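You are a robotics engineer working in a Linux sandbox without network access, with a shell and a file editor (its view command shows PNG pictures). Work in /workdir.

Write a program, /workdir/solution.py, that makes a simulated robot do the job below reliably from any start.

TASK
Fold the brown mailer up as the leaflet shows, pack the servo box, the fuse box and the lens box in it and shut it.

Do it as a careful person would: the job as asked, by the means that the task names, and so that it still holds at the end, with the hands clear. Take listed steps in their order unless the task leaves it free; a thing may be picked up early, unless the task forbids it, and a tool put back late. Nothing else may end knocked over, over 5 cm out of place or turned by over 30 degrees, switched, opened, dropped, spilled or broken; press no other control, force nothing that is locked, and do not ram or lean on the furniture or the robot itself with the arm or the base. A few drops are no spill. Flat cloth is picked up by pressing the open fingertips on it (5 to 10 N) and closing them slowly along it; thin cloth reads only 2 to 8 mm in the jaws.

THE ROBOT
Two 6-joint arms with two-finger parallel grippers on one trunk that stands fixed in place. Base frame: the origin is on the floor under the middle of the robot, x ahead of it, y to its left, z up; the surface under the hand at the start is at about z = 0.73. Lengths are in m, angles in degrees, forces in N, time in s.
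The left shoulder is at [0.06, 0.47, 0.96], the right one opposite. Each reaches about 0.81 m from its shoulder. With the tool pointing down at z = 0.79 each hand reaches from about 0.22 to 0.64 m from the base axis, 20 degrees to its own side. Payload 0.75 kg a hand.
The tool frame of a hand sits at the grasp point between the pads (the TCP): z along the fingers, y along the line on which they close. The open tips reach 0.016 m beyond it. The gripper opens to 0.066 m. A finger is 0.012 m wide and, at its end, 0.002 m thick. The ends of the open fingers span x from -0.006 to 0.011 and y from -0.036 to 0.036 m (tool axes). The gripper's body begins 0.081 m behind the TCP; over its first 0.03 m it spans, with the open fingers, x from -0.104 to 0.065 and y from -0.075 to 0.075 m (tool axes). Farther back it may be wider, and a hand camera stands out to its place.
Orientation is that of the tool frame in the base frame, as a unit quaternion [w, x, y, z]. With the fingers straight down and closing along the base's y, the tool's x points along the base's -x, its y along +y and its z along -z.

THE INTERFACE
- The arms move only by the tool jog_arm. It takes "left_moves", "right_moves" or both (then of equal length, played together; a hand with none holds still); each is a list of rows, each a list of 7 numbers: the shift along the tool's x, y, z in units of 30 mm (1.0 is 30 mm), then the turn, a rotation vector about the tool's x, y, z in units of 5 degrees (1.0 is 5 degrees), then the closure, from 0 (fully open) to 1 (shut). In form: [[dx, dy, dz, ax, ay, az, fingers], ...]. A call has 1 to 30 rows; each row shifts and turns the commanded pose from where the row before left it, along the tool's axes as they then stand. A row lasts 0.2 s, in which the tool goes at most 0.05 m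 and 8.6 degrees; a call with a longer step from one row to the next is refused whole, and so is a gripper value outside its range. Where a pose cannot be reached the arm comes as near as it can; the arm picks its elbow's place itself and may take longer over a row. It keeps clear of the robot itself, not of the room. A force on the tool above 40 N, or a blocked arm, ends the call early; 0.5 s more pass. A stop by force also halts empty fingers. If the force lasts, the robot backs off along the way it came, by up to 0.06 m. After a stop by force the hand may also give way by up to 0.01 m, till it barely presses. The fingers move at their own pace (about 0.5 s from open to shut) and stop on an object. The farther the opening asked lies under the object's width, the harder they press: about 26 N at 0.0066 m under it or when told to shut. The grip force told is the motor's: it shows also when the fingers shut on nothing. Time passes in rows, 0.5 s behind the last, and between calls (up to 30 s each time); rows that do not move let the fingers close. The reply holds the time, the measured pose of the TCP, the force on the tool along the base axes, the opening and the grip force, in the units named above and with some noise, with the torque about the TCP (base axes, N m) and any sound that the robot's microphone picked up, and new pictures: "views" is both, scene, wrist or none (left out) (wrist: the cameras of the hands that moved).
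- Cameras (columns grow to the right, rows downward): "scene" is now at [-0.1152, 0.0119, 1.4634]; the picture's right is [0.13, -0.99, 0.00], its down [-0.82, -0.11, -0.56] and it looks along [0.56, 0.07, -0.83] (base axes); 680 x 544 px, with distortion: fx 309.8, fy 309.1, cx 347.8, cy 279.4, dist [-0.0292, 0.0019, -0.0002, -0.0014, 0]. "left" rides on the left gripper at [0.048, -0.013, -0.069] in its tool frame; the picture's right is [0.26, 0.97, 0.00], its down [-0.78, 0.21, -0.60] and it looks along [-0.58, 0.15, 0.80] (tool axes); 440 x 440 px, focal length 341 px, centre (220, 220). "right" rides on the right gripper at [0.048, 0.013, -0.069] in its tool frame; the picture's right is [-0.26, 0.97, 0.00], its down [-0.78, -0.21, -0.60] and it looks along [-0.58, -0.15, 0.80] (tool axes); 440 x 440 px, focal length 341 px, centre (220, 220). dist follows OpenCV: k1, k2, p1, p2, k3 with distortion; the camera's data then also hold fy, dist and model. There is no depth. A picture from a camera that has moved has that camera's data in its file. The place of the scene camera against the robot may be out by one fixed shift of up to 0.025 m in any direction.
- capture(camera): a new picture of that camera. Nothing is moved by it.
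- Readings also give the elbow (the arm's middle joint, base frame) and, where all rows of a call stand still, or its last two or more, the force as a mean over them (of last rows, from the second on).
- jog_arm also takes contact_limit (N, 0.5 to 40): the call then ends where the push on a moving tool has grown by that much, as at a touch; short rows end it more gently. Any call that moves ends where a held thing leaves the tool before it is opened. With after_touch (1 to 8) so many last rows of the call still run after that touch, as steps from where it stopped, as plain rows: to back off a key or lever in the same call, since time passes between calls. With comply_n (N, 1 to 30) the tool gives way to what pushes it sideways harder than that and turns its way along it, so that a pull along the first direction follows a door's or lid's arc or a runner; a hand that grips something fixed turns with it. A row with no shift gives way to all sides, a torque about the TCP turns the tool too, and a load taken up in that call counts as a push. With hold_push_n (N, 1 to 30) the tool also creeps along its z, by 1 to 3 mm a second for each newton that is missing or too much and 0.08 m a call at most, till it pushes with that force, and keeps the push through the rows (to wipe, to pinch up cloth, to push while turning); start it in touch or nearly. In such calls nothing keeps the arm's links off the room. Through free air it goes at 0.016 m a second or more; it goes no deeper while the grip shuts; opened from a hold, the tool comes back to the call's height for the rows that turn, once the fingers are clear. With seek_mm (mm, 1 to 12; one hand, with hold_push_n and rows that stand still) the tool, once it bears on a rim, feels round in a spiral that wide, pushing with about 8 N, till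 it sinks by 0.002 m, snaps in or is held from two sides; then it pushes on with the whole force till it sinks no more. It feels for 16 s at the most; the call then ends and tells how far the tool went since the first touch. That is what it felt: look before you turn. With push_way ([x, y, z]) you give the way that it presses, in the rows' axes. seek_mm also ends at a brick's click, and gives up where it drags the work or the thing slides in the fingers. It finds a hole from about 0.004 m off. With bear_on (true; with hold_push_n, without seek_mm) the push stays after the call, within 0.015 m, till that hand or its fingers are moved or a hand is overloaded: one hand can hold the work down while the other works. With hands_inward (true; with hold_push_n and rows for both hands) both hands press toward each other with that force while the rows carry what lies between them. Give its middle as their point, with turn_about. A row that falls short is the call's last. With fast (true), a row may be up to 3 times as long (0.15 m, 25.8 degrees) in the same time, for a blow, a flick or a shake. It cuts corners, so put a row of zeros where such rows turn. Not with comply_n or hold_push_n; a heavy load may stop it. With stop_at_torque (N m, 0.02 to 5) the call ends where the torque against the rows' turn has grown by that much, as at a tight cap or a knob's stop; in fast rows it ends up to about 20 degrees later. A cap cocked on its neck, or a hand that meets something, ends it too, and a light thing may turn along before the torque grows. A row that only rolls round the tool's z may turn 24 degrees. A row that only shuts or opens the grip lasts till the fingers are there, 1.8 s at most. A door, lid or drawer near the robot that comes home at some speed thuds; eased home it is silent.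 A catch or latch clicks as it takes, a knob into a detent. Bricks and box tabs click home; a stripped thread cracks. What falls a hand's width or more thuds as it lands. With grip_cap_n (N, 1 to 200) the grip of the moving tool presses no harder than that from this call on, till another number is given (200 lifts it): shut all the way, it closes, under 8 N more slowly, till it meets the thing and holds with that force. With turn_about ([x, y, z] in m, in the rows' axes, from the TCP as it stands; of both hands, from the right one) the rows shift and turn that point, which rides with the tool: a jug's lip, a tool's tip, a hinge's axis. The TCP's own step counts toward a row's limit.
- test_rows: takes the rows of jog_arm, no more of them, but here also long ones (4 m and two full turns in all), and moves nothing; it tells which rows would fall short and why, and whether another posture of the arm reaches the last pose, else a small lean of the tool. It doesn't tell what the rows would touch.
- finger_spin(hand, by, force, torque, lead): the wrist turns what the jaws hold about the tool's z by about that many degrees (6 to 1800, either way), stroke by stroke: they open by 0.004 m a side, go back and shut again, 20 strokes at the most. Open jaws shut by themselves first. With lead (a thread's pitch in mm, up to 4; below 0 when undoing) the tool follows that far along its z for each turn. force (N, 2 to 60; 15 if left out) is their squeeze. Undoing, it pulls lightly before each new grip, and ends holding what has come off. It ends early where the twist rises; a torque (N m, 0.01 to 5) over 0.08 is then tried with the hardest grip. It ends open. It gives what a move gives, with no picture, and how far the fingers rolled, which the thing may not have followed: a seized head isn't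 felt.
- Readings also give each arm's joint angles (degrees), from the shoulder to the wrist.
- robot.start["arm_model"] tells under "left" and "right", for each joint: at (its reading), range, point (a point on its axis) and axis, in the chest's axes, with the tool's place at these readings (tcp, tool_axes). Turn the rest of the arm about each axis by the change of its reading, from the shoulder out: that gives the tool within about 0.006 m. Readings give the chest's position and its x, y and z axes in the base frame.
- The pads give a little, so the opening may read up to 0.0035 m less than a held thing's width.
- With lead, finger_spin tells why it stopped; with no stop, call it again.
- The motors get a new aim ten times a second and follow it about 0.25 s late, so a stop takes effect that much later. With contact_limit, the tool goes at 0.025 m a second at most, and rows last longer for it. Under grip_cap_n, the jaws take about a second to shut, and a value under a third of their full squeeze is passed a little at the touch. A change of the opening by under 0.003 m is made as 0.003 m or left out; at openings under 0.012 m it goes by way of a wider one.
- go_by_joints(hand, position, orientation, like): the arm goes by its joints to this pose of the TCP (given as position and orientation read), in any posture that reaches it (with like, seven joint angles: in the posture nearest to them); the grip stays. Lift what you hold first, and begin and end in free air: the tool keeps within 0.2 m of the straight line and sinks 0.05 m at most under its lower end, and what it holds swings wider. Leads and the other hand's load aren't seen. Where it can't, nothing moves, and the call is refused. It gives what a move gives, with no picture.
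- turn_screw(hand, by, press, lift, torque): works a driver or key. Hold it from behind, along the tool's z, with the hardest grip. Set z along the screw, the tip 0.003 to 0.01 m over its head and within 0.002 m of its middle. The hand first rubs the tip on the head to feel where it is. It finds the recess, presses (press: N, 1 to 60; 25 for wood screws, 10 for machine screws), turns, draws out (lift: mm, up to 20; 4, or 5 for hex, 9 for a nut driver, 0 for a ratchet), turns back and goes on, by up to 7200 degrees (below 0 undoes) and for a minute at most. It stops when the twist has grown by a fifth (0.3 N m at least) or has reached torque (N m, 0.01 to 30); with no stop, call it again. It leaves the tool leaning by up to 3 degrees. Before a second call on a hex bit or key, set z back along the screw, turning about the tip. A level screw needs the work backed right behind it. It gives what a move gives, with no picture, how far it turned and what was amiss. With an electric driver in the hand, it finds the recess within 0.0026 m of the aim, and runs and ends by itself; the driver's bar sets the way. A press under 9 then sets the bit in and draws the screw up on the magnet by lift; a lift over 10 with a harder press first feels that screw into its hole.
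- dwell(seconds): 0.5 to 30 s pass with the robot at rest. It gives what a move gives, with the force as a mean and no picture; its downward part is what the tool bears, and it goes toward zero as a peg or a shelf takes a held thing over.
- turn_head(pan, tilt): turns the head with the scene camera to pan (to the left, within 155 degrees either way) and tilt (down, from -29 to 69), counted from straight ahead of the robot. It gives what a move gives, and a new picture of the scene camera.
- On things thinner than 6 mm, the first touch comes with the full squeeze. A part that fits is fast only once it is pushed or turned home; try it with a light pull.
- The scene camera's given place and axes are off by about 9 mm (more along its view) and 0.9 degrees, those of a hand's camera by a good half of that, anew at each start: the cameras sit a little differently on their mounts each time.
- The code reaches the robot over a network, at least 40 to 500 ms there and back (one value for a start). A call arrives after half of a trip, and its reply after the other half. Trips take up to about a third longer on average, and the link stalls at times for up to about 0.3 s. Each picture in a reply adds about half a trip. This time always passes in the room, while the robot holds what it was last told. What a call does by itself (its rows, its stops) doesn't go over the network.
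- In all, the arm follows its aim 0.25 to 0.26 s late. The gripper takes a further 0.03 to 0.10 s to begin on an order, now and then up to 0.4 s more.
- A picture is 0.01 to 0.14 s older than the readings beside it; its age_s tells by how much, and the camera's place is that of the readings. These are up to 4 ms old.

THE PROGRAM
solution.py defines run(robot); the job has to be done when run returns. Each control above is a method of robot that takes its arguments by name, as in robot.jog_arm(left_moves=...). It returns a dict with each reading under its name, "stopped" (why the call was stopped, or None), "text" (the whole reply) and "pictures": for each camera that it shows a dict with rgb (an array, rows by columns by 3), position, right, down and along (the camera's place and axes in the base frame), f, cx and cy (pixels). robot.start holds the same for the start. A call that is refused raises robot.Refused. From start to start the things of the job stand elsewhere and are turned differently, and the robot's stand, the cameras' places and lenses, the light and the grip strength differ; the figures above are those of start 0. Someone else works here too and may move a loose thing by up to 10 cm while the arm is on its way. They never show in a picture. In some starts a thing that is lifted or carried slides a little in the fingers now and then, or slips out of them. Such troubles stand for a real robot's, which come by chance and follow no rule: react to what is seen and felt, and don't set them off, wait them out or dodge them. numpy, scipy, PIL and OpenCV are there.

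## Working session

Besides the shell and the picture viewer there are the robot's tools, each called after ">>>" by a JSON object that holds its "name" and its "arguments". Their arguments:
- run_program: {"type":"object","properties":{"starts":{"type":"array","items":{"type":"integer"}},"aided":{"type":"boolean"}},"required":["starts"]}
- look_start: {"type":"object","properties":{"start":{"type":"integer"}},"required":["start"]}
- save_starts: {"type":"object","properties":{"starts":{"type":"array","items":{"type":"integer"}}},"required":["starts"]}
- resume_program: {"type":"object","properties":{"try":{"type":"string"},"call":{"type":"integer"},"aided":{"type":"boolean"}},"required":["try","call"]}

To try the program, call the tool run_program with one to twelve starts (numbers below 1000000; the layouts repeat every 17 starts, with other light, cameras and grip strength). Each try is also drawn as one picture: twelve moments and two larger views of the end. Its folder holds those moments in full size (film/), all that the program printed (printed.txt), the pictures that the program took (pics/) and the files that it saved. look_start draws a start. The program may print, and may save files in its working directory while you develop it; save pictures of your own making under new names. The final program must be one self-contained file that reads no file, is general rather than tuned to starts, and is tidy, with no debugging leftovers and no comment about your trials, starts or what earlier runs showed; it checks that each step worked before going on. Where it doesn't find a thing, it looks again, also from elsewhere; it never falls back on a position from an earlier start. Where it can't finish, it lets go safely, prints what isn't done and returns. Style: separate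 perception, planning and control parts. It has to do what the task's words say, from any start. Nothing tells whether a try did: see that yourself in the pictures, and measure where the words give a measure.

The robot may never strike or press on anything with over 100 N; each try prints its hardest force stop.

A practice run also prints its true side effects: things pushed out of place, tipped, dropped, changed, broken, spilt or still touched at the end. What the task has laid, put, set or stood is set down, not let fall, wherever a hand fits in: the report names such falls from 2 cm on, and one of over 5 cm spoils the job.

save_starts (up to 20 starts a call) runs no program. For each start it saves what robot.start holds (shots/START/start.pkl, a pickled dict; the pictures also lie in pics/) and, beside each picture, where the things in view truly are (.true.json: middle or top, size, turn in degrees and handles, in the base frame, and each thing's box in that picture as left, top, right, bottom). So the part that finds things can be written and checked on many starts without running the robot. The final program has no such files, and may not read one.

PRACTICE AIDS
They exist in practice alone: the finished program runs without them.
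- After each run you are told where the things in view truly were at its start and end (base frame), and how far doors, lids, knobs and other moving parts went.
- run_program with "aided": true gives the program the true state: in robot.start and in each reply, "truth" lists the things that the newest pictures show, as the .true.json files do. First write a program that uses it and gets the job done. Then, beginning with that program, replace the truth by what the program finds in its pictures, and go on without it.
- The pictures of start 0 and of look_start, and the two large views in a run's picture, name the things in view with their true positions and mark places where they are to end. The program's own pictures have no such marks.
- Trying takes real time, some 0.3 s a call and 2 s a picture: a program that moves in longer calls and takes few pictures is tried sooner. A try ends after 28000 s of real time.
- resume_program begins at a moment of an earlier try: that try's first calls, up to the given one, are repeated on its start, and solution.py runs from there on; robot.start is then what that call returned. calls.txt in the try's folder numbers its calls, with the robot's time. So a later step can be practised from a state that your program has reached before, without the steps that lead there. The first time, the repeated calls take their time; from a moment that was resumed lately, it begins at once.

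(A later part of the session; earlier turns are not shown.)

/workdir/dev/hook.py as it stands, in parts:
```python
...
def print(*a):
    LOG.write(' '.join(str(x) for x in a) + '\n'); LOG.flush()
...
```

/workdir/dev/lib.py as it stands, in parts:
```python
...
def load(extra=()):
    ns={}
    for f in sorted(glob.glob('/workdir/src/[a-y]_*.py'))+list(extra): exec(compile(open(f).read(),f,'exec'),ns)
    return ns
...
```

```bash
cd /workdir; for f in x3 x5 x6 x7 x8 x9 xb xc; do echo "#### $f"; cat dev/$f.py; done
```

```text
#### x3
WALL_KEYS = np.array([  # outer, top, inner, reach, lean, pitch, spin, width, u, force
    (0, 0, 22, 42, 44, 0, 90, 34, -12, 0), (0, 5, 36, 27, 44, 0, 90, 34, -12, 0), (45, 10, 36, 40, 34, -8, 125, 34, -4, 1.5), (88, 8, 32, 40, 16, -22, 175, 34, 6, 1.5),
    (68, 2, 26, 10, 18, -22, 175, 34, 6, 0), (90, 10, 30, 10, 14, -24, 180, 34, 8, 3),
    (91, 40, 36, 10, 8, -24, 180, 34, 8, 8), (91, 68, 38, 10, 3, -24, 180, 34, 8, 7), (91, 88, 40, 11, 0, -24, 180, 34, 8, 5),
    (90, 85, 62, 27, 0, -24, 180, 34, 8, 3), (90, 80, 85, 42, 0, -24, 180, 28, 8, 2)], float)
def wall_at(b, hand, t):
    s = SIDE[hand]
    al, top, inner, d, lean, pitch, spin, w, u, force = [np.interp(t, range(len(WALL_KEYS)), c) for c in WALL_KEYS.T]
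    f = {hand + ' outer': al, hand + ' top': top, hand + ' inner': inner}
    pose = pushing_pose(b, hand + ' inner', inner, (u, s * (159 + d)), b.axes @ attitude(hand, lean, pitch, spin), 1 - w / 66, s, folds=f)
    pose = shifted(pose, Z * max(0, TABLE + 0.004 - finger_cloud(pose)[:, 2].min()))
    return pose, force * b.frames(f)[hand + ' inner'][0][:, 2]
def wall_steps(rig, hand, ts):
    b = rig.belief; arm = rig.arms[hand]; arm.pusher = TIP + Y * SIDE[hand] * 0.018
    for t in ts:
        T(f'wall{t}'); arm.push = wall_at(b, hand, t)[1]; rig.go(hand, *[wall_at(b, hand, x)[0] for x in (t - 0.375, t - 0.25, t - 0.125, t)], step=0.008, hold=1 if t > 5 else 0)
def main(rig, extra):
    up = [Pose(*p) for p in extra]; h = 'right'; b = rig.belief; arm = rig.arms[h]; Dev.finger[h] = -1
    first = wall_at(b, h, 0)[0]; first = shifted(first, Z * max(0, TABLE + 0.004 - finger_cloud(first)[:, 2].min()))
    T('wall'); approach(rig, h, shifted(first, b.axes @ Y * -0.025))
    wall_steps(rig, h, np.arange(0.5, 5.01, 0.5))
    rig.go('left', *up[:2], step=0.002, hold=2)
    for k in range(3):
        t = true_folds(); f, k_ = t['front'], t['back']
        if abs(f - 88) < 2.2 and abs(k_ - 88) < 2.2: break
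        g = rig.goal('left'); dw = 0.86 * (176 - f - k_) * 0.7; pivot = rig.tip('left')
        g = swung(g, pivot, b.axes @ Y, np.clip(-(k_ - f) * 1.2, -4, 4) * (k < 2))
        rig.go('left', shifted(g, -Z * dw * 0.42 * MM)._replace(grip=min(1, g.grip + dw / 66)), step=0.002, step_angle=2, hold=2)
    sync(rig); checkpoint(rig, 'U')
    wall_steps(rig, h, np.arange(5.5, 8.01, 0.5)); rig.call('dwell', seconds=5); checkpoint(rig, 'T')
    wall_steps(rig, h, np.arange(8.5, 10.01, 0.5)); checkpoint(rig, 'S1'); sync(rig)
    def pinch(z=20): return at_tip(b.point(10, -89.7, z), b.axes @ attitude(h, 0, -24, 180), 1.0)
    arm.push = np.zeros(3); T('pinch'); rig.go(h, pinch()._replace(grip=0.75), hold=2); rig.go(h, pinch(), hold=10); rig.view('right'); checkpoint(rig, 'S2')
    T('open'); rig.grip(h, 0.6); rig.shift(h, -rig.goal(h).axes[:, 2] * 0.07); rig.call('dwell', seconds=4); rig.view('right')
#### x5
def exact(): print('     ', {short(n): a for n, a in true_folds(True).items()})
WALL_KEYS = np.array([  # outer, top, inner, reach, lean, pitch, spin, width, u, force
    (0, 0, 20, 52, 44, 0, 90, 40, 20, 0), (0, 3, 38, 49, 44, 0, 90, 40, 20, 1), (0, 3, 38, 27, 44, 0, 90, 40, 20, 1),
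    (16, 9, 38, 26, 44, 0, 90, 40, 20, 2), (45, 10, 38, 30, 34, -8, 125, 37, 12, 2), (90, 8, 34, 35, 16, -22, 175, 34, 6, 2),
    (68, 2, 26, 9, 18, -22, 175, 34, 6, 0), (90, 10, 30, 9, 14, -24, 180, 34, 8, 3),
    (91, 40, 36, 9, 8, -24, 180, 34, 8, 8), (91, 68, 38, 9, 3, -24, 180, 34, 8, 7), (91, 88, 40, 10, 0, -24, 180, 34, 8, 5),
    (90, 85, 62, 27, 0, -24, 180, 34, 8, 3), (90, 80, 85, 42, 0, -24, 180, 28, 8, 2)], float)
def wall_at(b, hand, t):
    s = SIDE[hand]
    al, top, inner, d, lean, pitch, spin, w, u, force = [np.interp(t, range(len(WALL_KEYS)), c) for c in WALL_KEYS.T]
    f = {hand + ' outer': al, hand + ' top': top, hand + ' inner': inner}
    pose = pushing_pose(b, hand + ' inner', inner, (u, s * (159 + d)), b.axes @ attitude(hand, lean, pitch, spin), 1 - w / 66, s, folds=f)
    pose = shifted(pose, Z * max(0, TABLE + 0.003 - finger_cloud(pose)[:, 2].min()))
    return pose, force * b.frames(f)[hand + ' inner'][0][:, 2]
def wall_steps(rig, hand, ts):
    b = rig.belief; arm = rig.arms[hand]; arm.pusher = TIP + Y * SIDE[hand] * 0.018; Dev.finger[hand] = SIDE[hand]
    for t in ts:
        T(f'wall{t}'); arm.push = wall_at(b, hand, t)[1]; rig.go(hand, *[wall_at(b, hand, x)[0] for x in (t - 0.375, t - 0.25, t - 0.125, t)], step=0.008, hold=1 if t > 7 else 0)
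def pinch_pose(b, h, z=20, grip=1.0): return at_tip(b.point(10, SIDE[h] * 89.7, z), b.axes @ attitude(h, 0, -24, 180), grip)
def lock(rig, h):
    b = rig.belief; arm = rig.arms[h]; sync(rig); Dev.finger[h] = 0
    arm.push = np.zeros(3); arm.pusher = TIP; T('pinch'); rig.go(h, pinch_pose(b, h, grip=0.75), hold=2); rig.go(h, pinch_pose(b, h), hold=6, grip_cap_n=200)
    for f in (14, 28):
        T(f'press{f}'); arm.push = -Z * f; rig.go(h, rig.goal(h), hold=3)
    arm.push = np.zeros(3); rig.go(h, rig.goal(h))
    T('open'); rig.grip(h, 0.7); rig.shift(h, -rig.goal(h).axes[:, 2] * 0.06); sync(rig)
    def top(z, u=0): return at_tip(b.point(u, SIDE[h] * 87.5, z), b.axes @ attitude(h, 0, -24, 180), 1.0)
    rig.go(h, top(76), hold=2); rig.go(h, shifted(top(64), -rig.lag(h) * (1, 1, 0)), step=0.004)
    T('seat'); rig.press([h], 30); rig.call('dwell', seconds=2); rig.press([h], 0); rig.shift(h, Z * 0.012)
def clamp(rig, h):
    b = rig.belief; T('clamp'); sync(rig)
    rig.go(h, pinch_pose(b, h, 75, 0.6), hold=1); rig.go(h, shifted(pinch_pose(b, h, 35, 0.6), -rig.lag(h) * (1, 1, 0))); rig.grip(h, 1.0, hold=4); rig.press([h], 8)
def main(rig, extra):
    lock(rig, 'right'); clamp(rig, 'right'); checkpoint(rig, 'R')
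    h = 'left'; T('off'); rig.arms[h].push = np.zeros(3); rig.shift(h, Z * 0.012 + rig.belief.axes @ Y * 0.01, step=0.004); retire(rig, h); look(rig); b = rig.belief
    Dev.finger[h] = 1; first = wall_at(b, h, 0)[0]; checkpoint(rig, 'R2')
    T('wall'); approach(rig, h, shifted(first, b.axes @ Y * 0.02)); rig.go(h, first, step=0.008)
    wall_steps(rig, h, np.arange(0.5, 10.01, 0.5)); rig.call('dwell', seconds=5)
    wall_steps(rig, h, np.arange(10.5, 12.01, 0.5)); checkpoint(rig, 'L1'); lock(rig, h); checkpoint(rig, 'L2')
#### x6
WALL_KEYS = np.array([  # outer, top, inner, reach, lean, pitch, spin, width, u, force
    (0, 0, 20, 52, 44, 0, 90, 40, 20, 0), (0, 3, 36, 49, 44, 0, 90, 40, 20, 1), (0, 3, 36, 24, 44, 0, 90, 40, 20, 1),
    (16, 8, 36, 23, 48, 0, 90, 40, 20, 2), (45, 8, 40, 27, 34, -8, 125, 37, 12, 2), (90, 8, 42, 32, 16, -22, 175, 34, 8, 2),
    (68, 2, 30, 6, 18, -22, 175, 34, 8, 0), (90, 6, 34, 6, 14, -24, 180, 34, 8, 3),
    (91, 40, 40, 6, 8, -24, 180, 34, 8, 9), (91, 68, 40, 7, 3, -24, 180, 34, 8, 7), (91, 88, 42, 9, 0, -24, 180, 34, 8, 4),
    (90, 94, 48, 27, 0, -24, 180, 38, 8, 2), (90, 96, 60, 52, 0, -24, 180, 38, 8, 1)], float)
def lock(rig, h):
    b = rig.belief; arm = rig.arms[h]; Dev.finger[h] = SIDE[h]; s = SIDE[h]
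    def pinch(w, grip=None):
        p = at_tip(b.point(8, s * (94.5 - w / 2), 12), b.axes @ attitude(h, 0, -24, 180), 1 - w / 66)
        return p if grip is None else p._replace(grip=grip)
    arm.push = Z * 2; arm.pusher = TIP; T('pinch'); rig.go(h, pinch(28), step=0.003); rig.go(h, pinch(20, 1.0), hold=2); rig.go(h, pinch(9.4, 1.0), step=0.003, hold=3)
    for f in (14, 28):
        T(f'press{f}'); arm.push = -Z * f; rig.go(h, rig.goal(h), hold=3)
    arm.push = -Z * 8; rig.go(h, rig.goal(h))
    T('open'); rig.grip(h, 0.7); arm.push = np.zeros(3); rig.shift(h, -rig.goal(h).axes[:, 2] * 0.07); sync(rig); Dev.finger[h] = 0
    def top(z, u=0): return at_tip(b.point(u, SIDE[h] * 87.5, z), b.axes @ attitude(h, 0, -24, 180), 1.0)
    rig.go(h, top(76), hold=2); rig.go(h, shifted(top(64), -rig.lag(h) * (1, 1, 0)), step=0.004)
    T('seat'); rig.press([h], 28); rig.call('dwell', seconds=1); rig.press([h], 0); rig.shift(h, Z * 0.012)
def main(rig, extra):
    h = 'left'; b = rig.belief; arm = rig.arms[h]
    Dev.finger[h] = 1; first = wall_at(b, h, 0)[0]
    T('wall'); approach(rig, h, shifted(first, b.axes @ Y * 0.02)); rig.go(h, first, step=0.008)
    wall_steps(rig, h, np.arange(0.5, 12.01, 0.5)); checkpoint(rig, 'L1'); lock(rig, h)
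    retire(rig, h); rig.press(['right'], 0); rig.grip('right', 0.6); retire(rig, 'right', 0.07); rig.call('dwell', seconds=5); look(rig); checkpoint(rig, 'L2')
#### x7
def pack(rig, hand, name, across, u, v, pitch, width):
    b = rig.belief; pick(rig, hand, name, across, -pitch, 150); T('carry')
    pose = at_tip(b.point(u, v, 10), b.axes @ attitude(hand, 0, pitch, 180), 1.0); over = shifted(pose, -pose.axes[:, 2] * 0.085)
    rig.shift(hand, Z * (TABLE + 0.09 - rig.tip(hand)[2])); rig.go(hand, *rig.swing(hand, over), hold=2)
    fix = -rig.lag(hand) * (1, 1, 0); T('lower'); rig.go(hand, shifted(pose, fix + Z * 0.006), step=0.015); rig.go(hand, shifted(pose, fix), step=0.003, hold=1)
    rig.grip(hand, 1 - (width + 5) / 66, grip_cap_n=200); rig.go(hand, over._replace(grip=rig.goal(hand).grip), step=0.02); rig.view(hand)
    c, yaw = true_box(name); print(name, b.axes.T @ (c - b.origin) * 1000, yaw - np.degrees(b.x[2]))
def hold_down(rig, hand, force=25):
    b = rig.belief; T('hold'); Dev.finger[hand] = 0
    pose = at_tip(b.point(0, SIDE[hand] * 89, 63.5), b.axes @ attitude(hand, 45, 0, 0))
    approach(rig, hand, shifted(pose, Z * 0.01)); rig.go(hand, shifted(pose, -rig.lag(hand) * (1, 1, 0)), step=0.004); rig.press([hand], force); sync(rig)
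def bend_tuck(rig, hand, top=105):
    b = rig.belief; s = SIDE[hand]; T('tuck'); Dev.finger[hand] = 0
    def pose(t, grip=1.0): return at_tip(b.point(256, s * 58, 1.5, 'tuck', {'tuck': t}), b.axes @ attitude(hand, 72, -t, -90), grip)
    approach(rig, hand, pose(0, 0.6)); rig.grip(hand, 1.0, hold=4, grip_cap_n=14)
    for part in np.linspace(0, top, 13)[1:].reshape(3, 4): T(f'tuck{part[-1]:.0f}'); rig.go(hand, *[pose(t) for t in part], step_angle=5)
    rig.call('dwell', seconds=6); rig.go(hand, *[pose(t) for t in np.linspace(top, 68, 5)], step_angle=5)
    rig.grip(hand, 0.7, grip_cap_n=200); rig.shift(hand, -rig.goal(hand).axes[:, 2] * 0.07); look(rig)
def wing(rig, hand):
    push(rig, hand, hand + ' wing', 148, (155, SIDE[hand] * 116), lambda a: (55, -a / 5, 0), moment=0.11, wait=10)
def close(rig, hand):
    b = rig.belief; s = SIDE[hand]; arm = rig.arms[hand]; Dev.finger[hand] = 0; t0 = b.fold('tuck'); l0 = b.fold('lid')
    keys = np.array([(l0, t0, 5), (8, 85, 0), (30, 105, -15), (52, 116, -30), (62, 114, -35), (70, 106, -35)], float)
    def at(x):
        l, t, pitch = [np.interp(x, range(len(keys)), c) for c in keys.T]
        return pushing_pose(b, 'tuck', t, (254, -s * 30), b.axes @ attitude(hand, 15, pitch, 0), folds={'lid': l}), b.frames({'lid': l, 'tuck': t})['tuck'][0][:, 2]
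    T('close'); approach(rig, hand, shifted(at(0)[0], -0.01 * at(0)[1])); arm.pusher = TIP
    for x in np.arange(0.5, len(keys) - 0.99, 0.5):
        T(f'close{x}'); arm.push = at(x)[1] * 5; rig.go(hand, at(x - 0.25)[0], at(x)[0], step=0.008)
    arm.push = np.zeros(3); rig.shift(hand, -at(x)[1] * 0.015 + Z * 0.005, step=0.005); rig.shift(hand, Z * 0.06); look(rig)
    def down(l): return pushing_pose(b, 'lid', l, (205, 0), b.axes @ attitude(hand, 15, -10, 0))
    T('shut'); l0 = b.fold('lid'); rig.go(hand, shifted(down(l0), Z * 0.025), down(l0))
    for l in (80, 86, 91): arm.push = -Z * 3; rig.go(hand, down(l), step=0.005)
    rig.press([hand], 8); rig.call('dwell', seconds=10); retire(rig, hand); look(rig)
def main(rig, extra):
    pack(rig, 'right', 'servo', 'short', 6, -32, -24, 36); rig.go('right', *rig.swing('right', home('right')))
    pack(rig, 'left', 'fuse', 'long', 26, 25, -24, 50); pack(rig, 'left', 'lens', 'long', -19, 25, -5, 44); rig.go('left', *rig.swing('left', home('left'))); look(rig); checkpoint(rig, 'P')
    hold_down(rig, 'left'); bend_tuck(rig, 'right'); checkpoint(rig, 'TU'); wing(rig, 'right'); retire(rig, 'left')
    hold_down(rig, 'right'); wing(rig, 'left'); checkpoint(rig, 'W'); close(rig, 'left'); retire(rig, 'right'); rig.call('dwell', seconds=10); look(rig)
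#### x8
def travel(rig, hand, goal, load=None, **kw):
    b = rig.belief; o = OTHER[hand]; s = SIDE[hand]; other = rig.goal(o)
    others = [arm_cloud(o, upright_joints(o, other.position, other.axes), other.grip)]
    places = [b.point(u, s * v, z) for u, v, z in ((-10, 230, 190), (-60, 230, 120), (-50, 130, 130), (-40, 40, 130), (-60, 330, 200), (100, 260, 200), (130, 260, 90))]
    t = _time.process_time()
    route = plan_route(Obstacles(b.frames(), np.vstack(others), load), hand, rig.goal(hand), goal, places)
    print(f'   route {len(route)} poses, {_time.process_time() - t:.1f} s')
    rig.go(hand, *route, **kw)
def approach(rig, hand, pose, back=0.06, direct=False):
    pose = shifted(pose, Z * max(0, TABLE + 0.004 - finger_cloud(pose)[:, 2].min()))
    if direct: rig.go(hand, above(pose, back))
    else: travel(rig, hand, above(pose, back))
    rig.go(hand, pose)
def retire(rig, hand, back=0.06, far=True):
    rig.arms[hand].push = np.zeros(3); pose = rig.goal(hand)
    rig.go(hand, shifted(pose, Z * 0.008), above(pose, back))
    if far: travel(rig, hand, home(hand)._replace(grip=pose.grip))
def pick(rig, hand, name, across, tilt, spin_near):
    c, yaw = true_box(name); s = SIDE[hand]; T('pick'); Dev.finger[hand] = 0
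    yaw = yaw + (90 if across == 'long' else 0)
    yaw = -s * spin_near + wrap(yaw + s * spin_near, 180)
    axes = rot(Z, yaw) @ DOWN @ rot(Y, tilt)
    pose = at_tip(c + Z * 0.007, axes, 0.0)
    travel(rig, hand, shifted(pose, Z * 0.04)); rig.go(hand, shifted(pose, Z * 0.02), hold=1); rig.go(hand, shifted(pose, -rig.lag(hand) * (1, 1, 0)), step=0.01)
    rig.grip(hand, 1.0, hold=3, grip_cap_n=15); rig.shift(hand, Z * 0.03, step=0.015)
    return (c + box_corners((-29, -18, 0), (29, 18, 18)) @ rot(Z, true_box(name)[1]).T - pose.position) @ pose.axes
def pack(rig, hand, name, across, u, v, pitch, width):
    b = rig.belief; load = surface_points(pick(rig, hand, name, across, -pitch, 150), 6 * MM); T('carry')
    pose = at_tip(b.point(u, v, 10), b.axes @ attitude(hand, 0, pitch, 180), 1.0); over = shifted(pose, -pose.axes[:, 2] * 0.085)
    travel(rig, hand, over, load, hold=2)
    fix = -rig.lag(hand) * (1, 1, 0); T('lower'); rig.go(hand, shifted(pose, fix + Z * 0.006), step=0.015); rig.go(hand, shifted(pose, fix), step=0.003, hold=1)
    rig.grip(hand, 1 - (width + 5) / 66, grip_cap_n=200); rig.go(hand, over._replace(grip=rig.goal(hand).grip), step=0.02); rig.view(hand)
    c, yaw = true_box(name); print(name, b.axes.T @ (c - b.origin) * 1000, yaw - np.degrees(b.x[2]))
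def main(rig, extra):
    pack(rig, 'right', 'servo', 'short', 6, -32, -24, 36); travel(rig, 'right', home('right'))
    pack(rig, 'left', 'fuse', 'long', 26, 25, -24, 50); pack(rig, 'left', 'lens', 'long', -19, 25, -5, 44); travel(rig, 'left', home('left')); look(rig); checkpoint(rig, 'P')
    hold_down(rig, 'left'); bend_tuck(rig, 'right'); checkpoint(rig, 'TU'); wing(rig, 'right'); retire(rig, 'left')
    hold_down(rig, 'right'); wing(rig, 'left'); checkpoint(rig, 'W'); close(rig, 'left'); retire(rig, 'right'); rig.call('dwell', seconds=10); look(rig)
#### x9
def hold_inside(rig, hand, u, v, force=15):
    b = rig.belief; T('hold'); Dev.finger[hand] = 0
    pose = at_tip(b.point(u, v, 23), b.axes @ attitude(hand, 8, -26, 180))
    travel(rig, hand, shifted(pose, -pose.axes[:, 2] * 0.055)); rig.go(hand, shifted(pose, Z * 0.008)); rig.go(hand, shifted(pose, -rig.lag(hand) * (1, 1, 0)), step=0.004); rig.press([hand], force); sync(rig)
def let_go(rig, hand):
    rig.arms[hand].push = np.zeros(3); rig.shift(hand, Z * 0.005); rig.shift(hand, -rig.goal(hand).axes[:, 2] * 0.05)
def wing_pose(b, hand, a):
    s = SIDE[hand]; w = np.interp(a, (0, 100, 120, 140, 160, 175), (52, 48, 41, 30, 19, 9))
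    return pushing_pose(b, hand + ' wing', a, (172, s * 120), b.axes @ attitude(hand, 70, 0, -90), 1 - w / 66, s)
def wing(rig, hand):
    b = rig.belief; s = SIDE[hand]; arm = rig.arms[hand]; Dev.finger[hand] = s; T('wing'); a0 = b.fold(hand + ' wing')
    normal = lambda a: b.frames({hand + ' wing': a})[hand + ' wing'][0][:, 2]
    approach(rig, hand, shifted(wing_pose(b, hand, a0), -0.01 * normal(a0)), back=0.04); arm.pusher = TIP + Y * s * 0.025
    for a in (30, 60, 90, 115, 140):
        T(f'wing{a}'); arm.push = 3 * normal(a - 10) * ((0.3, 1, 0) if a > 120 else 1); rig.go(hand, *[wing_pose(b, hand, x) for x in np.linspace(a0, a, 5)[1:]], step=0.006); a0 = a
    T('pinch'); arm.push = np.zeros(3); rig.go(hand, wing_pose(b, hand, 160), wing_pose(b, hand, 175)._replace(grip=1.0), hold=4, grip_cap_n=9); rig.call('dwell', seconds=10)
    T('open'); rig.go(hand, *[wing_pose(b, hand, x) for x in (160, 140, 120, 100, 80)], step=0.008, grip_cap_n=200); rig.shift(hand, -rig.goal(hand).axes[:, 2] * 0.04); rig.view(hand); sync(rig)
def main(rig, extra):
    hold_inside(rig, 'left', 17, 25); bend_tuck(rig, 'right'); checkpoint(rig, 'TU'); wing(rig, 'right'); travel(rig, 'right', home('right')); let_go(rig, 'left'); travel(rig, 'left', home('left')); look(rig)
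    hold_inside(rig, 'right', 3, -33); wing(rig, 'left'); travel(rig, 'left', home('left')); let_go(rig, 'right'); travel(rig, 'right', home('right')); look(rig); checkpoint(rig, 'W')
#### xb
def hold_down(rig, hand, force=18):
    b = rig.belief; T('hold'); s = SIDE[hand]; Dev.finger[hand] = -s
    pose = at_tip(b.point(0, s * 89.5, 62.3), b.axes @ attitude(hand, 55, 0, 0), 0.55, -s)
    approach(rig, hand, shifted(pose, Z * 0.01)); rig.go(hand, shifted(pose, -rig.lag(hand) * (1, 1, 0)), step=0.004); rig.press([hand], force, -s); sync(rig)
def close(rig, hand):
    b = rig.belief; s = SIDE[hand]; arm = rig.arms[hand]; Dev.finger[hand] = 0; arm.pusher = TIP
    def at(l, t, r):
        k = np.clip((l + t - 60) / 116, 0, 1)
        return pushing_pose(b, 'tuck', t, (225.5 + r, -s * 30), b.axes @ attitude(hand, 35 - 28 * k, -5 - 44 * k, 0), 0.94, folds={'lid': l})
    def axes(l, t): fr = b.frames({'lid': l, 'tuck': t}); return fr['tuck'][0][:, 2], fr['lid'][0][:, 0], fr['lid'][0][:, 2]
    l0, t0 = b.fold('lid'), b.fold('tuck')
    T('crease'); approach(rig, hand, shifted(at(l0, t0, 13), -0.008 * axes(l0, t0)[0]), back=0.02); rig.go(hand, at(l0, t0, 13), step=0.004)
    for l in (12, 25, 40, 55, 68, 78):
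        n, along, ln = axes(l, 72); arm.push = ln * 2.7 - along * 4; T(f'crease{l}'); rig.go(hand, at((l + l0) / 2, 72, 13), at(l, 72, 13), step=0.008); l0 = l
    rig.call('dwell', seconds=10); arm.push = np.zeros(3)
    rig.go(hand, at(65, 65, 13), at(52, 60, 13), at(40, 55, 13), step=0.008); look(rig); checkpoint(rig, 'C1')
    keys = np.array([(b.fold('lid'), b.fold('tuck')), (50, 80), (50, 98), (54, 110), (62, 111), (68, 108), (73, 103)], float)
    key = lambda x: [np.interp(x, range(len(keys)), c) for c in keys.T]
    rig.go(hand, shifted(at(*key(0), 32), -0.01 * axes(*key(0))[0]))
    for x in np.arange(0.5, len(keys) - 0.99, 0.5):
        T(f'close{x}'); n, along, ln = axes(*key(x)); arm.push = n * min(4.5, 1.5 + x) + ln * np.interp(x, (3, 5), (0, 1.5)); rig.go(hand, at(*key(x - 0.25), 32), at(*key(x), 32), step=0.006)
    arm.push = np.zeros(3); rig.shift(hand, -n * 0.012 + Z * 0.008, step=0.005); rig.shift(hand, Z * 0.06); look(rig); checkpoint(rig, 'C2')
    def down(l): return pushing_pose(b, 'lid', l, (205, 0), b.axes @ attitude(hand, 10, -10, 0), 0.94)
    T('shut'); l0 = b.fold('lid'); rig.go(hand, shifted(down(l0), Z * 0.025), down(l0))
    for l in (80, 86, 91): arm.push = -Z * 3; rig.go(hand, down(l), step=0.005)
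    rig.press([hand], 8); rig.call('dwell', seconds=10); retire(rig, hand); look(rig)
def main(rig, extra):
    hold_down(rig, 'right'); close(rig, 'left'); retire(rig, 'right'); rig.call('dwell', seconds=30); look(rig); checkpoint(rig, 'Z')
#### xc
def straddle(b, hand, l, t, r=31):
    s = SIDE[hand]; lean = 12; w = 2 * r * np.cos(np.radians(t / 2)) + 3.3
    return pushing_pose(b, 'tuck', t, (225.5 + r, -s * 30), b.axes @ attitude(hand, lean, 90 - l - t / 2, 90), 1 - w / 66, -s, folds={'lid': l})
def tuck_in(rig, hand):
    b = rig.belief; s = SIDE[hand]; arm = rig.arms[hand]; Dev.finger[hand] = -s; arm.pusher = TIP
    keys = np.array([(b.fold('lid'), b.fold('tuck')), (53, 78), (54, 96), (55, 111), (62, 112), (70, 107)], float)
    key = lambda x: [np.interp(x, range(len(keys)), c) for c in keys.T]
    def normals(l, t): fr = b.frames({'lid': l, 'tuck': t}); return fr['tuck'][0][:, 2], fr['lid'][0][:, 2]
    T('straddle'); approach(rig, hand, shifted(straddle(b, hand, *key(0)), Z * 0.008), back=0.02)
    for x in np.arange(0.5, len(keys) - 0.99, 0.5):
        T(f'close{x}'); n, ln = normals(*key(x)); arm.push = n * min(3, 1 + x) + ln * np.interp(x, (0, 3, 5), (0, 1, 2.5)); rig.go(hand, straddle(b, hand, *key(x - 0.25)), straddle(b, hand, *key(x)), step=0.005, step_angle=3)
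    checkpoint(rig, 'C2')
    def down(l, w=52, pitch=-12): return pushing_pose(b, 'lid', l, (194.5, -s * 30), b.axes @ attitude(hand, 12, pitch, 90), 1 - w / 66, s)
    T('shut'); Dev.finger[hand] = s; arm.pusher = TIP + Y * s * 0.025; arm.push = -Z * 3; rig.go(hand, down(71, 46, -24), down(72), step_angle=3)
    for l in (78, 84, 91): rig.go(hand, down(l), step=0.005)
    rig.press([hand], 6, s); rig.call('dwell', seconds=10); retire(rig, hand); look(rig)
def main(rig, extra):
    tuck_in(rig, 'left'); retire(rig, 'right'); rig.call('dwell', seconds=30); look(rig); checkpoint(rig, 'Z')
```

```bash
cd /workdir; cat dev/lib.py dev/maps.py; ls shots/0 shots/0/pics; python3 -c "
import json;print(json.dumps(json.load(open('shots/0/pics/000_scene.true.json')))[:2500])"; python3 - <<'E'
import cv2,numpy as np
ims=[cv2.imread(f'/workdir/shots/{k}/pics/000_scene.png') for k in (0,1,2,3,5,6)]
cv2.imwrite('/tmp/m.png',np.vstack([np.hstack(ims[:3]),np.hstack(ims[3:])]))
E
```

```text
import glob,pickle,sys,time,json
def load(extra=()):
    ns={}
    for f in sorted(glob.glob('/workdir/src/[a-y]_*.py'))+list(extra): exec(compile(open(f).read(),f,'exec'),ns)
    return ns
globals().update({k:v for k,v in load().items() if not k.startswith('__')})
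np.set_printoptions(precision=3,suppress=True,linewidth=200)
def solve(hand,pose,near=None):
    s=SIDE[hand]
    if near is None:
        near=np.radians([-s*55,0,90,0,60,0]); q=inverse_kinematics(hand,pose.position,pose.axes,near)
        if q is None: return None
        if q[4]<0: q=q+[0,0,0,np.pi,0,np.pi]; q[4]*=-1
        q[3]=wrap(q[3]); q[5]=wrap(q[5]); return q
    return inverse_kinematics(hand,pose.position,pose.axes,near)
def mk(x=0.385,y=0.0,yaw=0,**f):
    b=Belief(); b.x[:3]=x,y,np.radians(yaw)
    for n,a in f.items():
        for m in HINGES:
            if ''.join(w[0] for w in m.split())==n: b.x[FOLD[m]]=np.radians(a)
    return b
def gaps(b,pose,folds=None,touch=(),other=None,tipfree=0.0):
    fr=b.frames(folds); F=finger_cloud(pose); B=body_cloud(pose); tipp=pose.position+pose.axes@TIP
    Fs=F[(tipp-F)@pose.axes[:,2]>=tipfree-1e-9][::3]; out={}
    for n in PANELS:
        out[n]=panel_gap(fr,n,B if n in touch else np.vstack([B,Fs]))
    out['table']=B[:,2].min()-TABLE
    out['plate']=np.hypot(np.maximum(B[:,0]-0.18,0),np.maximum(B[:,2]-0.83,0)).min()
    if other is not None: out['hand']=cKDTree(np.vstack([body_cloud(other),finger_cloud(other)[::8]])).query(np.vstack([B,F[::8]]),distance_upper_bound=0.06)[0].min()
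    return out
def worst(g,n=3): return ' '.join(f'{k}={1000*v:.0f}' for k,v in sorted(g.items(),key=lambda kv:kv[1])[:n])
import pickle,numpy as np,cv2
def top(p,res=0.003,z=0.733):
    xs=np.arange(0.75,0.1,-res); ys=np.arange(0.6,-0.42,-res); X,Y=np.meshgrid(xs,ys,indexing='ij')
    R=np.array([p['right'],p['down'],p['along']]); P=np.stack([X,Y,0*X+z],-1).reshape(-1,3)
    x,_=cv2.projectPoints((P-p['position'])@R.T,np.zeros(3),np.zeros(3),np.array([[p['f'],0,p['cx']],[0,p['fy'],p['cy']],[0,0,1]]),np.array(p['dist'],float))
    return cv2.remap(p['rgb'],x.reshape(X.shape+(2,)).astype('f4'),None,cv2.INTER_LINEAR)
if __name__=='__main__':
  ims=[]
  for s in range(17):
    if s==4: continue
    p=pickle.load(open(f'shots/{s}/start.pkl','rb'))['pictures']['scene']; m=top(p,0.0032).copy()
    px=lambda x,y:(int((0.6-y)/0.0032),int((0.75-x)/0.0032))
    cv2.line(m,px(0.1,0),px(0.75,0),(255,0,0),1)
    for x in(0.3,0.6): cv2.line(m,px(x,0.03),px(x,-0.03),(255,0,0),1)
    cv2.putText(m,str(s),(3,195),0,0.6,(255,255,0),2); ims.append(m)
  cv2.imwrite('/tmp/m.png',np.vstack([np.hstack(ims[i:i+4]) for i in range(0,16,4)])[:,:,::-1])
shots/0:
pics
start.pkl

shots/0/pics:
000_left.json
000_left.png
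000_left.true.json
000_right.json
000_right.png
000_right.true.json
000_scene.json
000_scene.png
000_scene.true.json
{"time_s": 0.0, "things": [{"name": "brown mailer", "centre": [0.343, 0.106, 0.731], "size": [0.186, 0.113, 0.003], "yaw": -91.0, "tilt": 0, "foot_top_z": [0.73, 0.733], "box": [290, 269, 364, 312]}, {"name": "servo box", "centre": [0.516, -0.097, 0.739], "size": [0.058, 0.036, 0.018], "yaw": -16.0, "tilt": 0, "foot_top_z": [0.73, 0.748], "box": [394, 239, 412, 258]}, {"name": "brown mailer inside", "top": [0.347, 0.106, 0.733], "size": [0.142, 0.086], "yaw": -91.0}, {"name": "fuse box", "centre": [0.496, 0.279, 0.739], "size": [0.05, 0.034, 0.018], "yaw": 172.0, "tilt": 0, "foot_top_z": [0.73, 0.748], "box": [271, 231, 288, 249]}, {"name": "lens box", "centre": [0.447, 0.362, 0.739], "size": [0.044, 0.036, 0.018], "yaw": -115.0, "tilt": 0, "foot_top_z": [0.73, 0.748], "box": [239, 241, 259, 258]}, {"name": "brown mailer left inner wall", "centre": [0.345, 0.294, 0.731], "handles": [[0.345, 0.315, 0.731]], "moves": "turns", "axis": [1.0, -0.01, 0.0], "pivot": [0.345, 0.265, 0.731], "now": 0.0, "shut_open": [90.0, 0.0], "box": [246, 265, 277, 299]}, {"name": "brown mailer left wall top", "centre": [0.345, 0.262, 0.731], "moves": "turns", "axis": [1.0, -0.01, 0.0], "pivot": [0.345, 0.258, 0.731], "now": 0.0, "shut_open": [90.0, 0.0], "box": [266, 267, 278, 299]}, {"name": "brown mailer left outer wall", "centre": [0.344, 0.229, 0.731], "moves": "turns", "axis": [1.0, -0.01, 0.0], "pivot": [0.344, 0.199, 0.731], "now": -0.0, "shut_open": [90.0, 0.0], "box": [268, 266, 299, 303]}, {"name": "brown mailer left back ear", "centre": [0.429, 0.22, 0.731], "handles": [[0.425, 0.239, 0.731]], "moves": "turns", "axis": [1.0, -0.01, 0.0], "pivot": [0.431, 0.195, 0.731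], "now": 0.0, "shut_open": [90.0, 0.0], "box": [284, 253, 305, 268]}, {"name": "brown mailer left front ear", "centre": [0.26, 0.222, 0.731], "handles": [[0.264, 0.241, 0.731]], "moves": "turns", "axis": [1.0, -0.01, 0.0], "pivot": [0.257, 0.197, 0.731], "now": -0.0, "shut_open": [90.0, 0.0], "box": [267, 301, 291, 321]}, {"name": "brown mailer left lid wing", "centre": [0.515, 0.207, 0.731], "handles": [[0.527, 0.227, 0.731]], "moves": "turns", "axis": [1.0, -0.01, 0.0], "pivot": [0.513, 0.186, 0.731], "now": 0.0, "shut_open": [90.0, 0.0], "box": [295, 229, 314, 253]}, {"name": "measuring glass", "centre": [0.405, 0.48, 0.763], "size": [0.058, 0.058, 0.066], "yaw": -70.0, "tilt": 0, "foot_top_z": [0.73, 0.796], "box": [187, 235, 215, 264]}, {"name": "brown mailer back wall", "centre": [0.429, 0.105, 0.73
```

View /tmp/m.png

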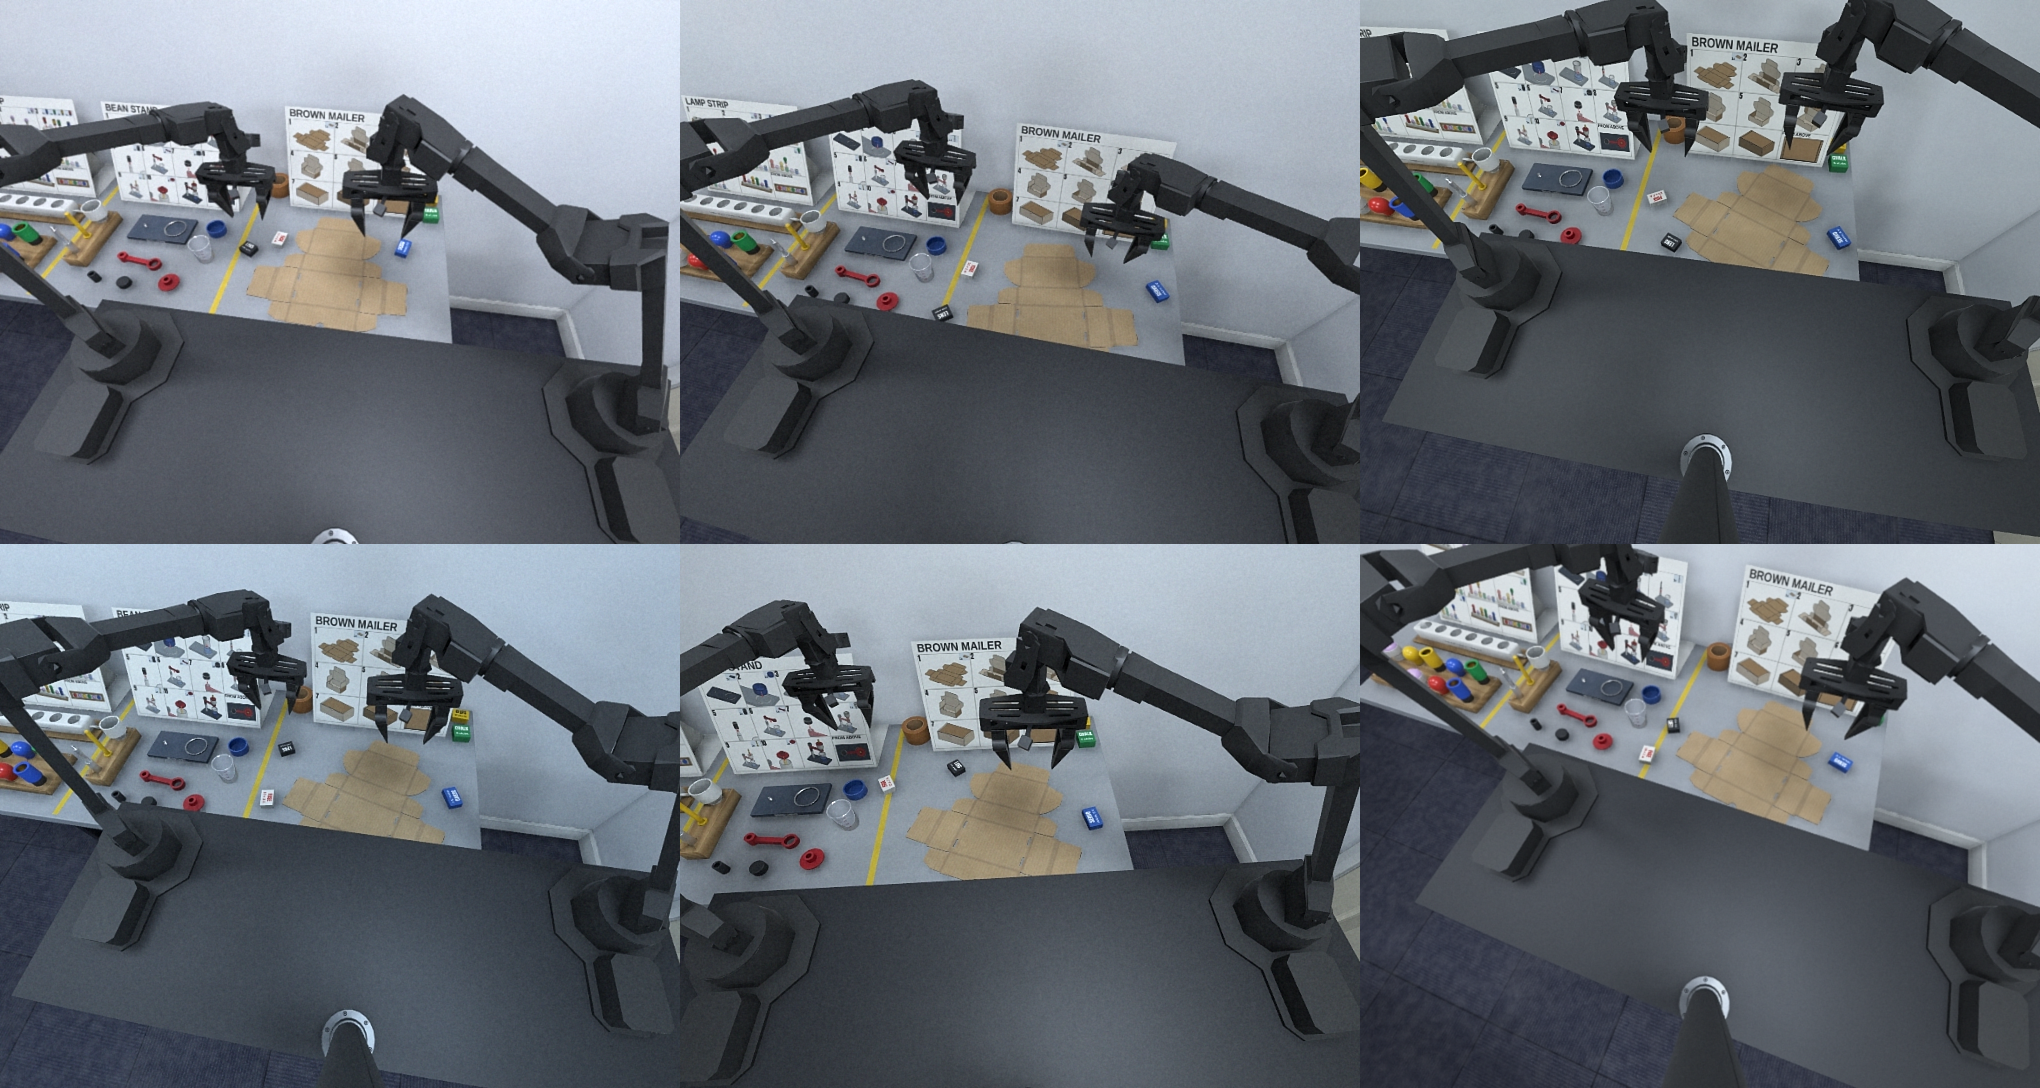

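```bash
cd /workdir; python3 - <<'E'
import json,glob,collections
names=collections.Counter()
for k in range(17):
    T={}
    for f in glob.glob(f'shots/{k}/pics/*.true.json'):
        for t in json.load(open(f))['things']: T[t['name']]=t
    for n in T: names[n]+=1
    def p(n):
        if n not in T: return '-'
        t=T[n];c=t.get('centre') or t.get('top'); return f"{1000*c[0]:.0f},{1000*c[1]:.0f},{t.get('yaw',0):.0f}"
    print(k,*[f"{n.split()[-2][:3] if len(n.split())>1 else n[:3]}={p(n)}" for n in ('brown mailer','servo box','fuse box','lens box','measuring glass')], *[f"{n}={p(n)}" for n in T if any(w in n for w in('chalk','clips','cable','tape'))])
    if k==0: T0=T
print([ (n,c) for n,c in names.items() if 'mailer' not in n])
E
```

```text
0 bro=343,106,-91 ser=516,-97,-16 fus=496,279,172 len=447,362,-115 mea=405,480,-70
1 bro=271,8,-80 ser=427,-268,32 fus=395,260,176 len=242,288,130 mea=355,380,-70
2 bro=318,-34,-114 ser=349,-276,32 fus=408,239,119 len=269,169,66 mea=-
3 bro=277,36,-106 ser=373,-202,-158 fus=292,298,-170 len=476,290,120 mea=355,430,-70
4 bro=306,60,-89 ser=438,-231,-18 fus=296,344,-11 len=403,298,87 mea=-
5 bro=323,58,-111 ser=375,-202,12 fus=525,350,27 len=577,161,-147 mea=405,430,-70
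6 bro=344,61,-100 ser=464,-163,73 fus=300,353,-173 len=423,326,26 mea=405,430,-70
7 bro=347,-14,-53 ser=503,-252,179 fus=310,279,149 len=314,212,-167 mea=405,330,-70
8 bro=274,84,-102 ser=353,-118,12 fus=417,324,-114 len=312,390,62 mea=305,480,-70
9 bro=279,81,-121 ser=360,-196,-162 fus=517,248,-29 len=258,316,-136 mea=355,430,-70
10 bro=318,15,-116 ser=341,-228,113 fus=520,158,13 len=235,292,-89 mea=355,380,-70
11 bro=300,184,-114 ser=326,-127,-19 fus=284,432,-134 len=463,411,69 mea=355,530,-70
12 bro=286,-45,-78 ser=477,-236,81 fus=238,276,42 len=391,171,-156 mea=355,380,-70
13 bro=256,61,-86 ser=302,-264,-111 fus=250,341,63 len=479,257,-28 mea=355,380,-70
14 bro=320,96,-120 ser=301,-168,-28 fus=288,327,176 len=375,372,64 mea=405,480,-70
15 bro=230,191,-107 ser=450,-67,-84 fus=394,412,25 len=439,321,-70 mea=305,480,-70
16 bro=257,7,-92 ser=429,-212,-114 fus=345,297,-47 len=426,232,159 mea=355,380,-70
[('servo box', 17), ('fuse box', 17), ('lens box', 17), ('measuring glass', 15), ('glass cradle', 7), ('hopper cover', 1)]
```

```bash
cd /workdir; python3 - <<'E'
import glob,pickle
for d in sorted(glob.glob('runs/*')):
    try: L=pickle.load(open(d+'/log.pkl','rb'))
    except Exception as e: continue
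    c=[(e['n'],list(e['reply']['pictures'])[0][0],e.get('tag','')) for e in L if e['name']=='capture']
    if c and int(d.split('/')[1][:3])>=20: print(d.split('/')[1][:3],' '.join(f'{n}{k}' for n,k,t in c),end=' | ')
E
du -sh runs; df -h /workdir | tail -1; ls runs | tail -3; ls runs/$(ls runs | tail -1)
```

```text
640M	runs
/dev/vda        252G  2.2G   79G   3% /
074_start4
075_start4
076_start4
calls.txt
film
film.png
log.pkl
log.txt
pics
printed.txt
solution.pyTraceback (most recent call last):
  File "<stdin>", line 5, in <module>
KeyError: 'name'
```

```bash
cd /workdir; python3 - <<'E'
import glob,pickle
for d in sorted(glob.glob('runs/*')):
    if int(d.split('/')[1][:3])<20: continue
    try: L=pickle.load(open(d+'/log.pkl','rb'))
    except Exception as e: continue
    c=[(e['n'],list(e['reply']['pictures'])[0][0],e.get('tag','')) for e in L if e['name']=='capture']
    if c: print(d.split('/')[1][:3],' '.join(f'{n}{k}' for n,k,t in c),end=' | ')
E
python3 - <<'E'
import pickle,cv2,numpy as np,glob
def pics(r): return [(e['n'],list(e['reply']['pictures'].values())[0]['rgb']) for e in pickle.load(open(glob.glob(f'/workdir/runs/{r}*')[0]+'/log.pkl','rb')) if e['name']=='capture' and 'scene' not in e['reply']['pictures']]
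a=pics('076'); b=pics('070'); c=pics('071')
ims=[a[0][1],a[3][1],b[0][1],b[-1][1],c[0][1],c[-1][1]]
ims=[cv2.resize(i,None,fx=1.5,fy=1.5,interpolation=cv2.INTER_CUBIC) for i in ims]
cv2.imwrite('/tmp/m.png',np.vstack([np.hstack(ims[:3]),np.hstack(ims[3:])])[:,:,::-1])
E
```

```text
020 3s 5l 7l 9l 11l 13l 15l 18r 20r 22r 24r 26r 28r 44s 66s 77s | 021 41s 60s 72s | 022 65r | 023 54s 68r 70s | 024 39s 55s 66s 82s | 025 58s 70s 89s 102s | 026 99r 103r 109s | 027 105s 113s | 028 102s 108s | 029 114s 116s 123s 125s 131s 133s | 030 114s 120s 127s 136s 140s | 031 109s | 032 109s | 033 109s 117s | 034 109s 118s 149s | 036 149s | 037 156s 163s | 038 165s | 039 189l 192l | 040 177s | 041 177s 184s 192s 194s 212l | 042 194s 206s 224l | 043 190s 192s 203s 222l | 044 232s 235s | 045 30s 50s 68s 86s | 047 237s | 048 252s | 049 213s 215s 217s 233l | 050 190s 192s 203s 213s 228l | 051 222r 226r 228r 235r 236l 239s | 052 237s 245r 252r | 053 213r 215r 217r 219r | 055 223r 230r | 059 227r | 060 231r 235r | 064 236s | 065 250s | 068 297s | 069 308r | 070 308r 321l 332l 335s 351s 360s 376s | 071 352s 364r 370s 389l 395s | 072 417s 427s 431s | 073 427s 431s | 074 412s 428s 438s 442s | 075 434s 438s | 076 185r 187l 190l 192l 196l 199l 200s | 
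```

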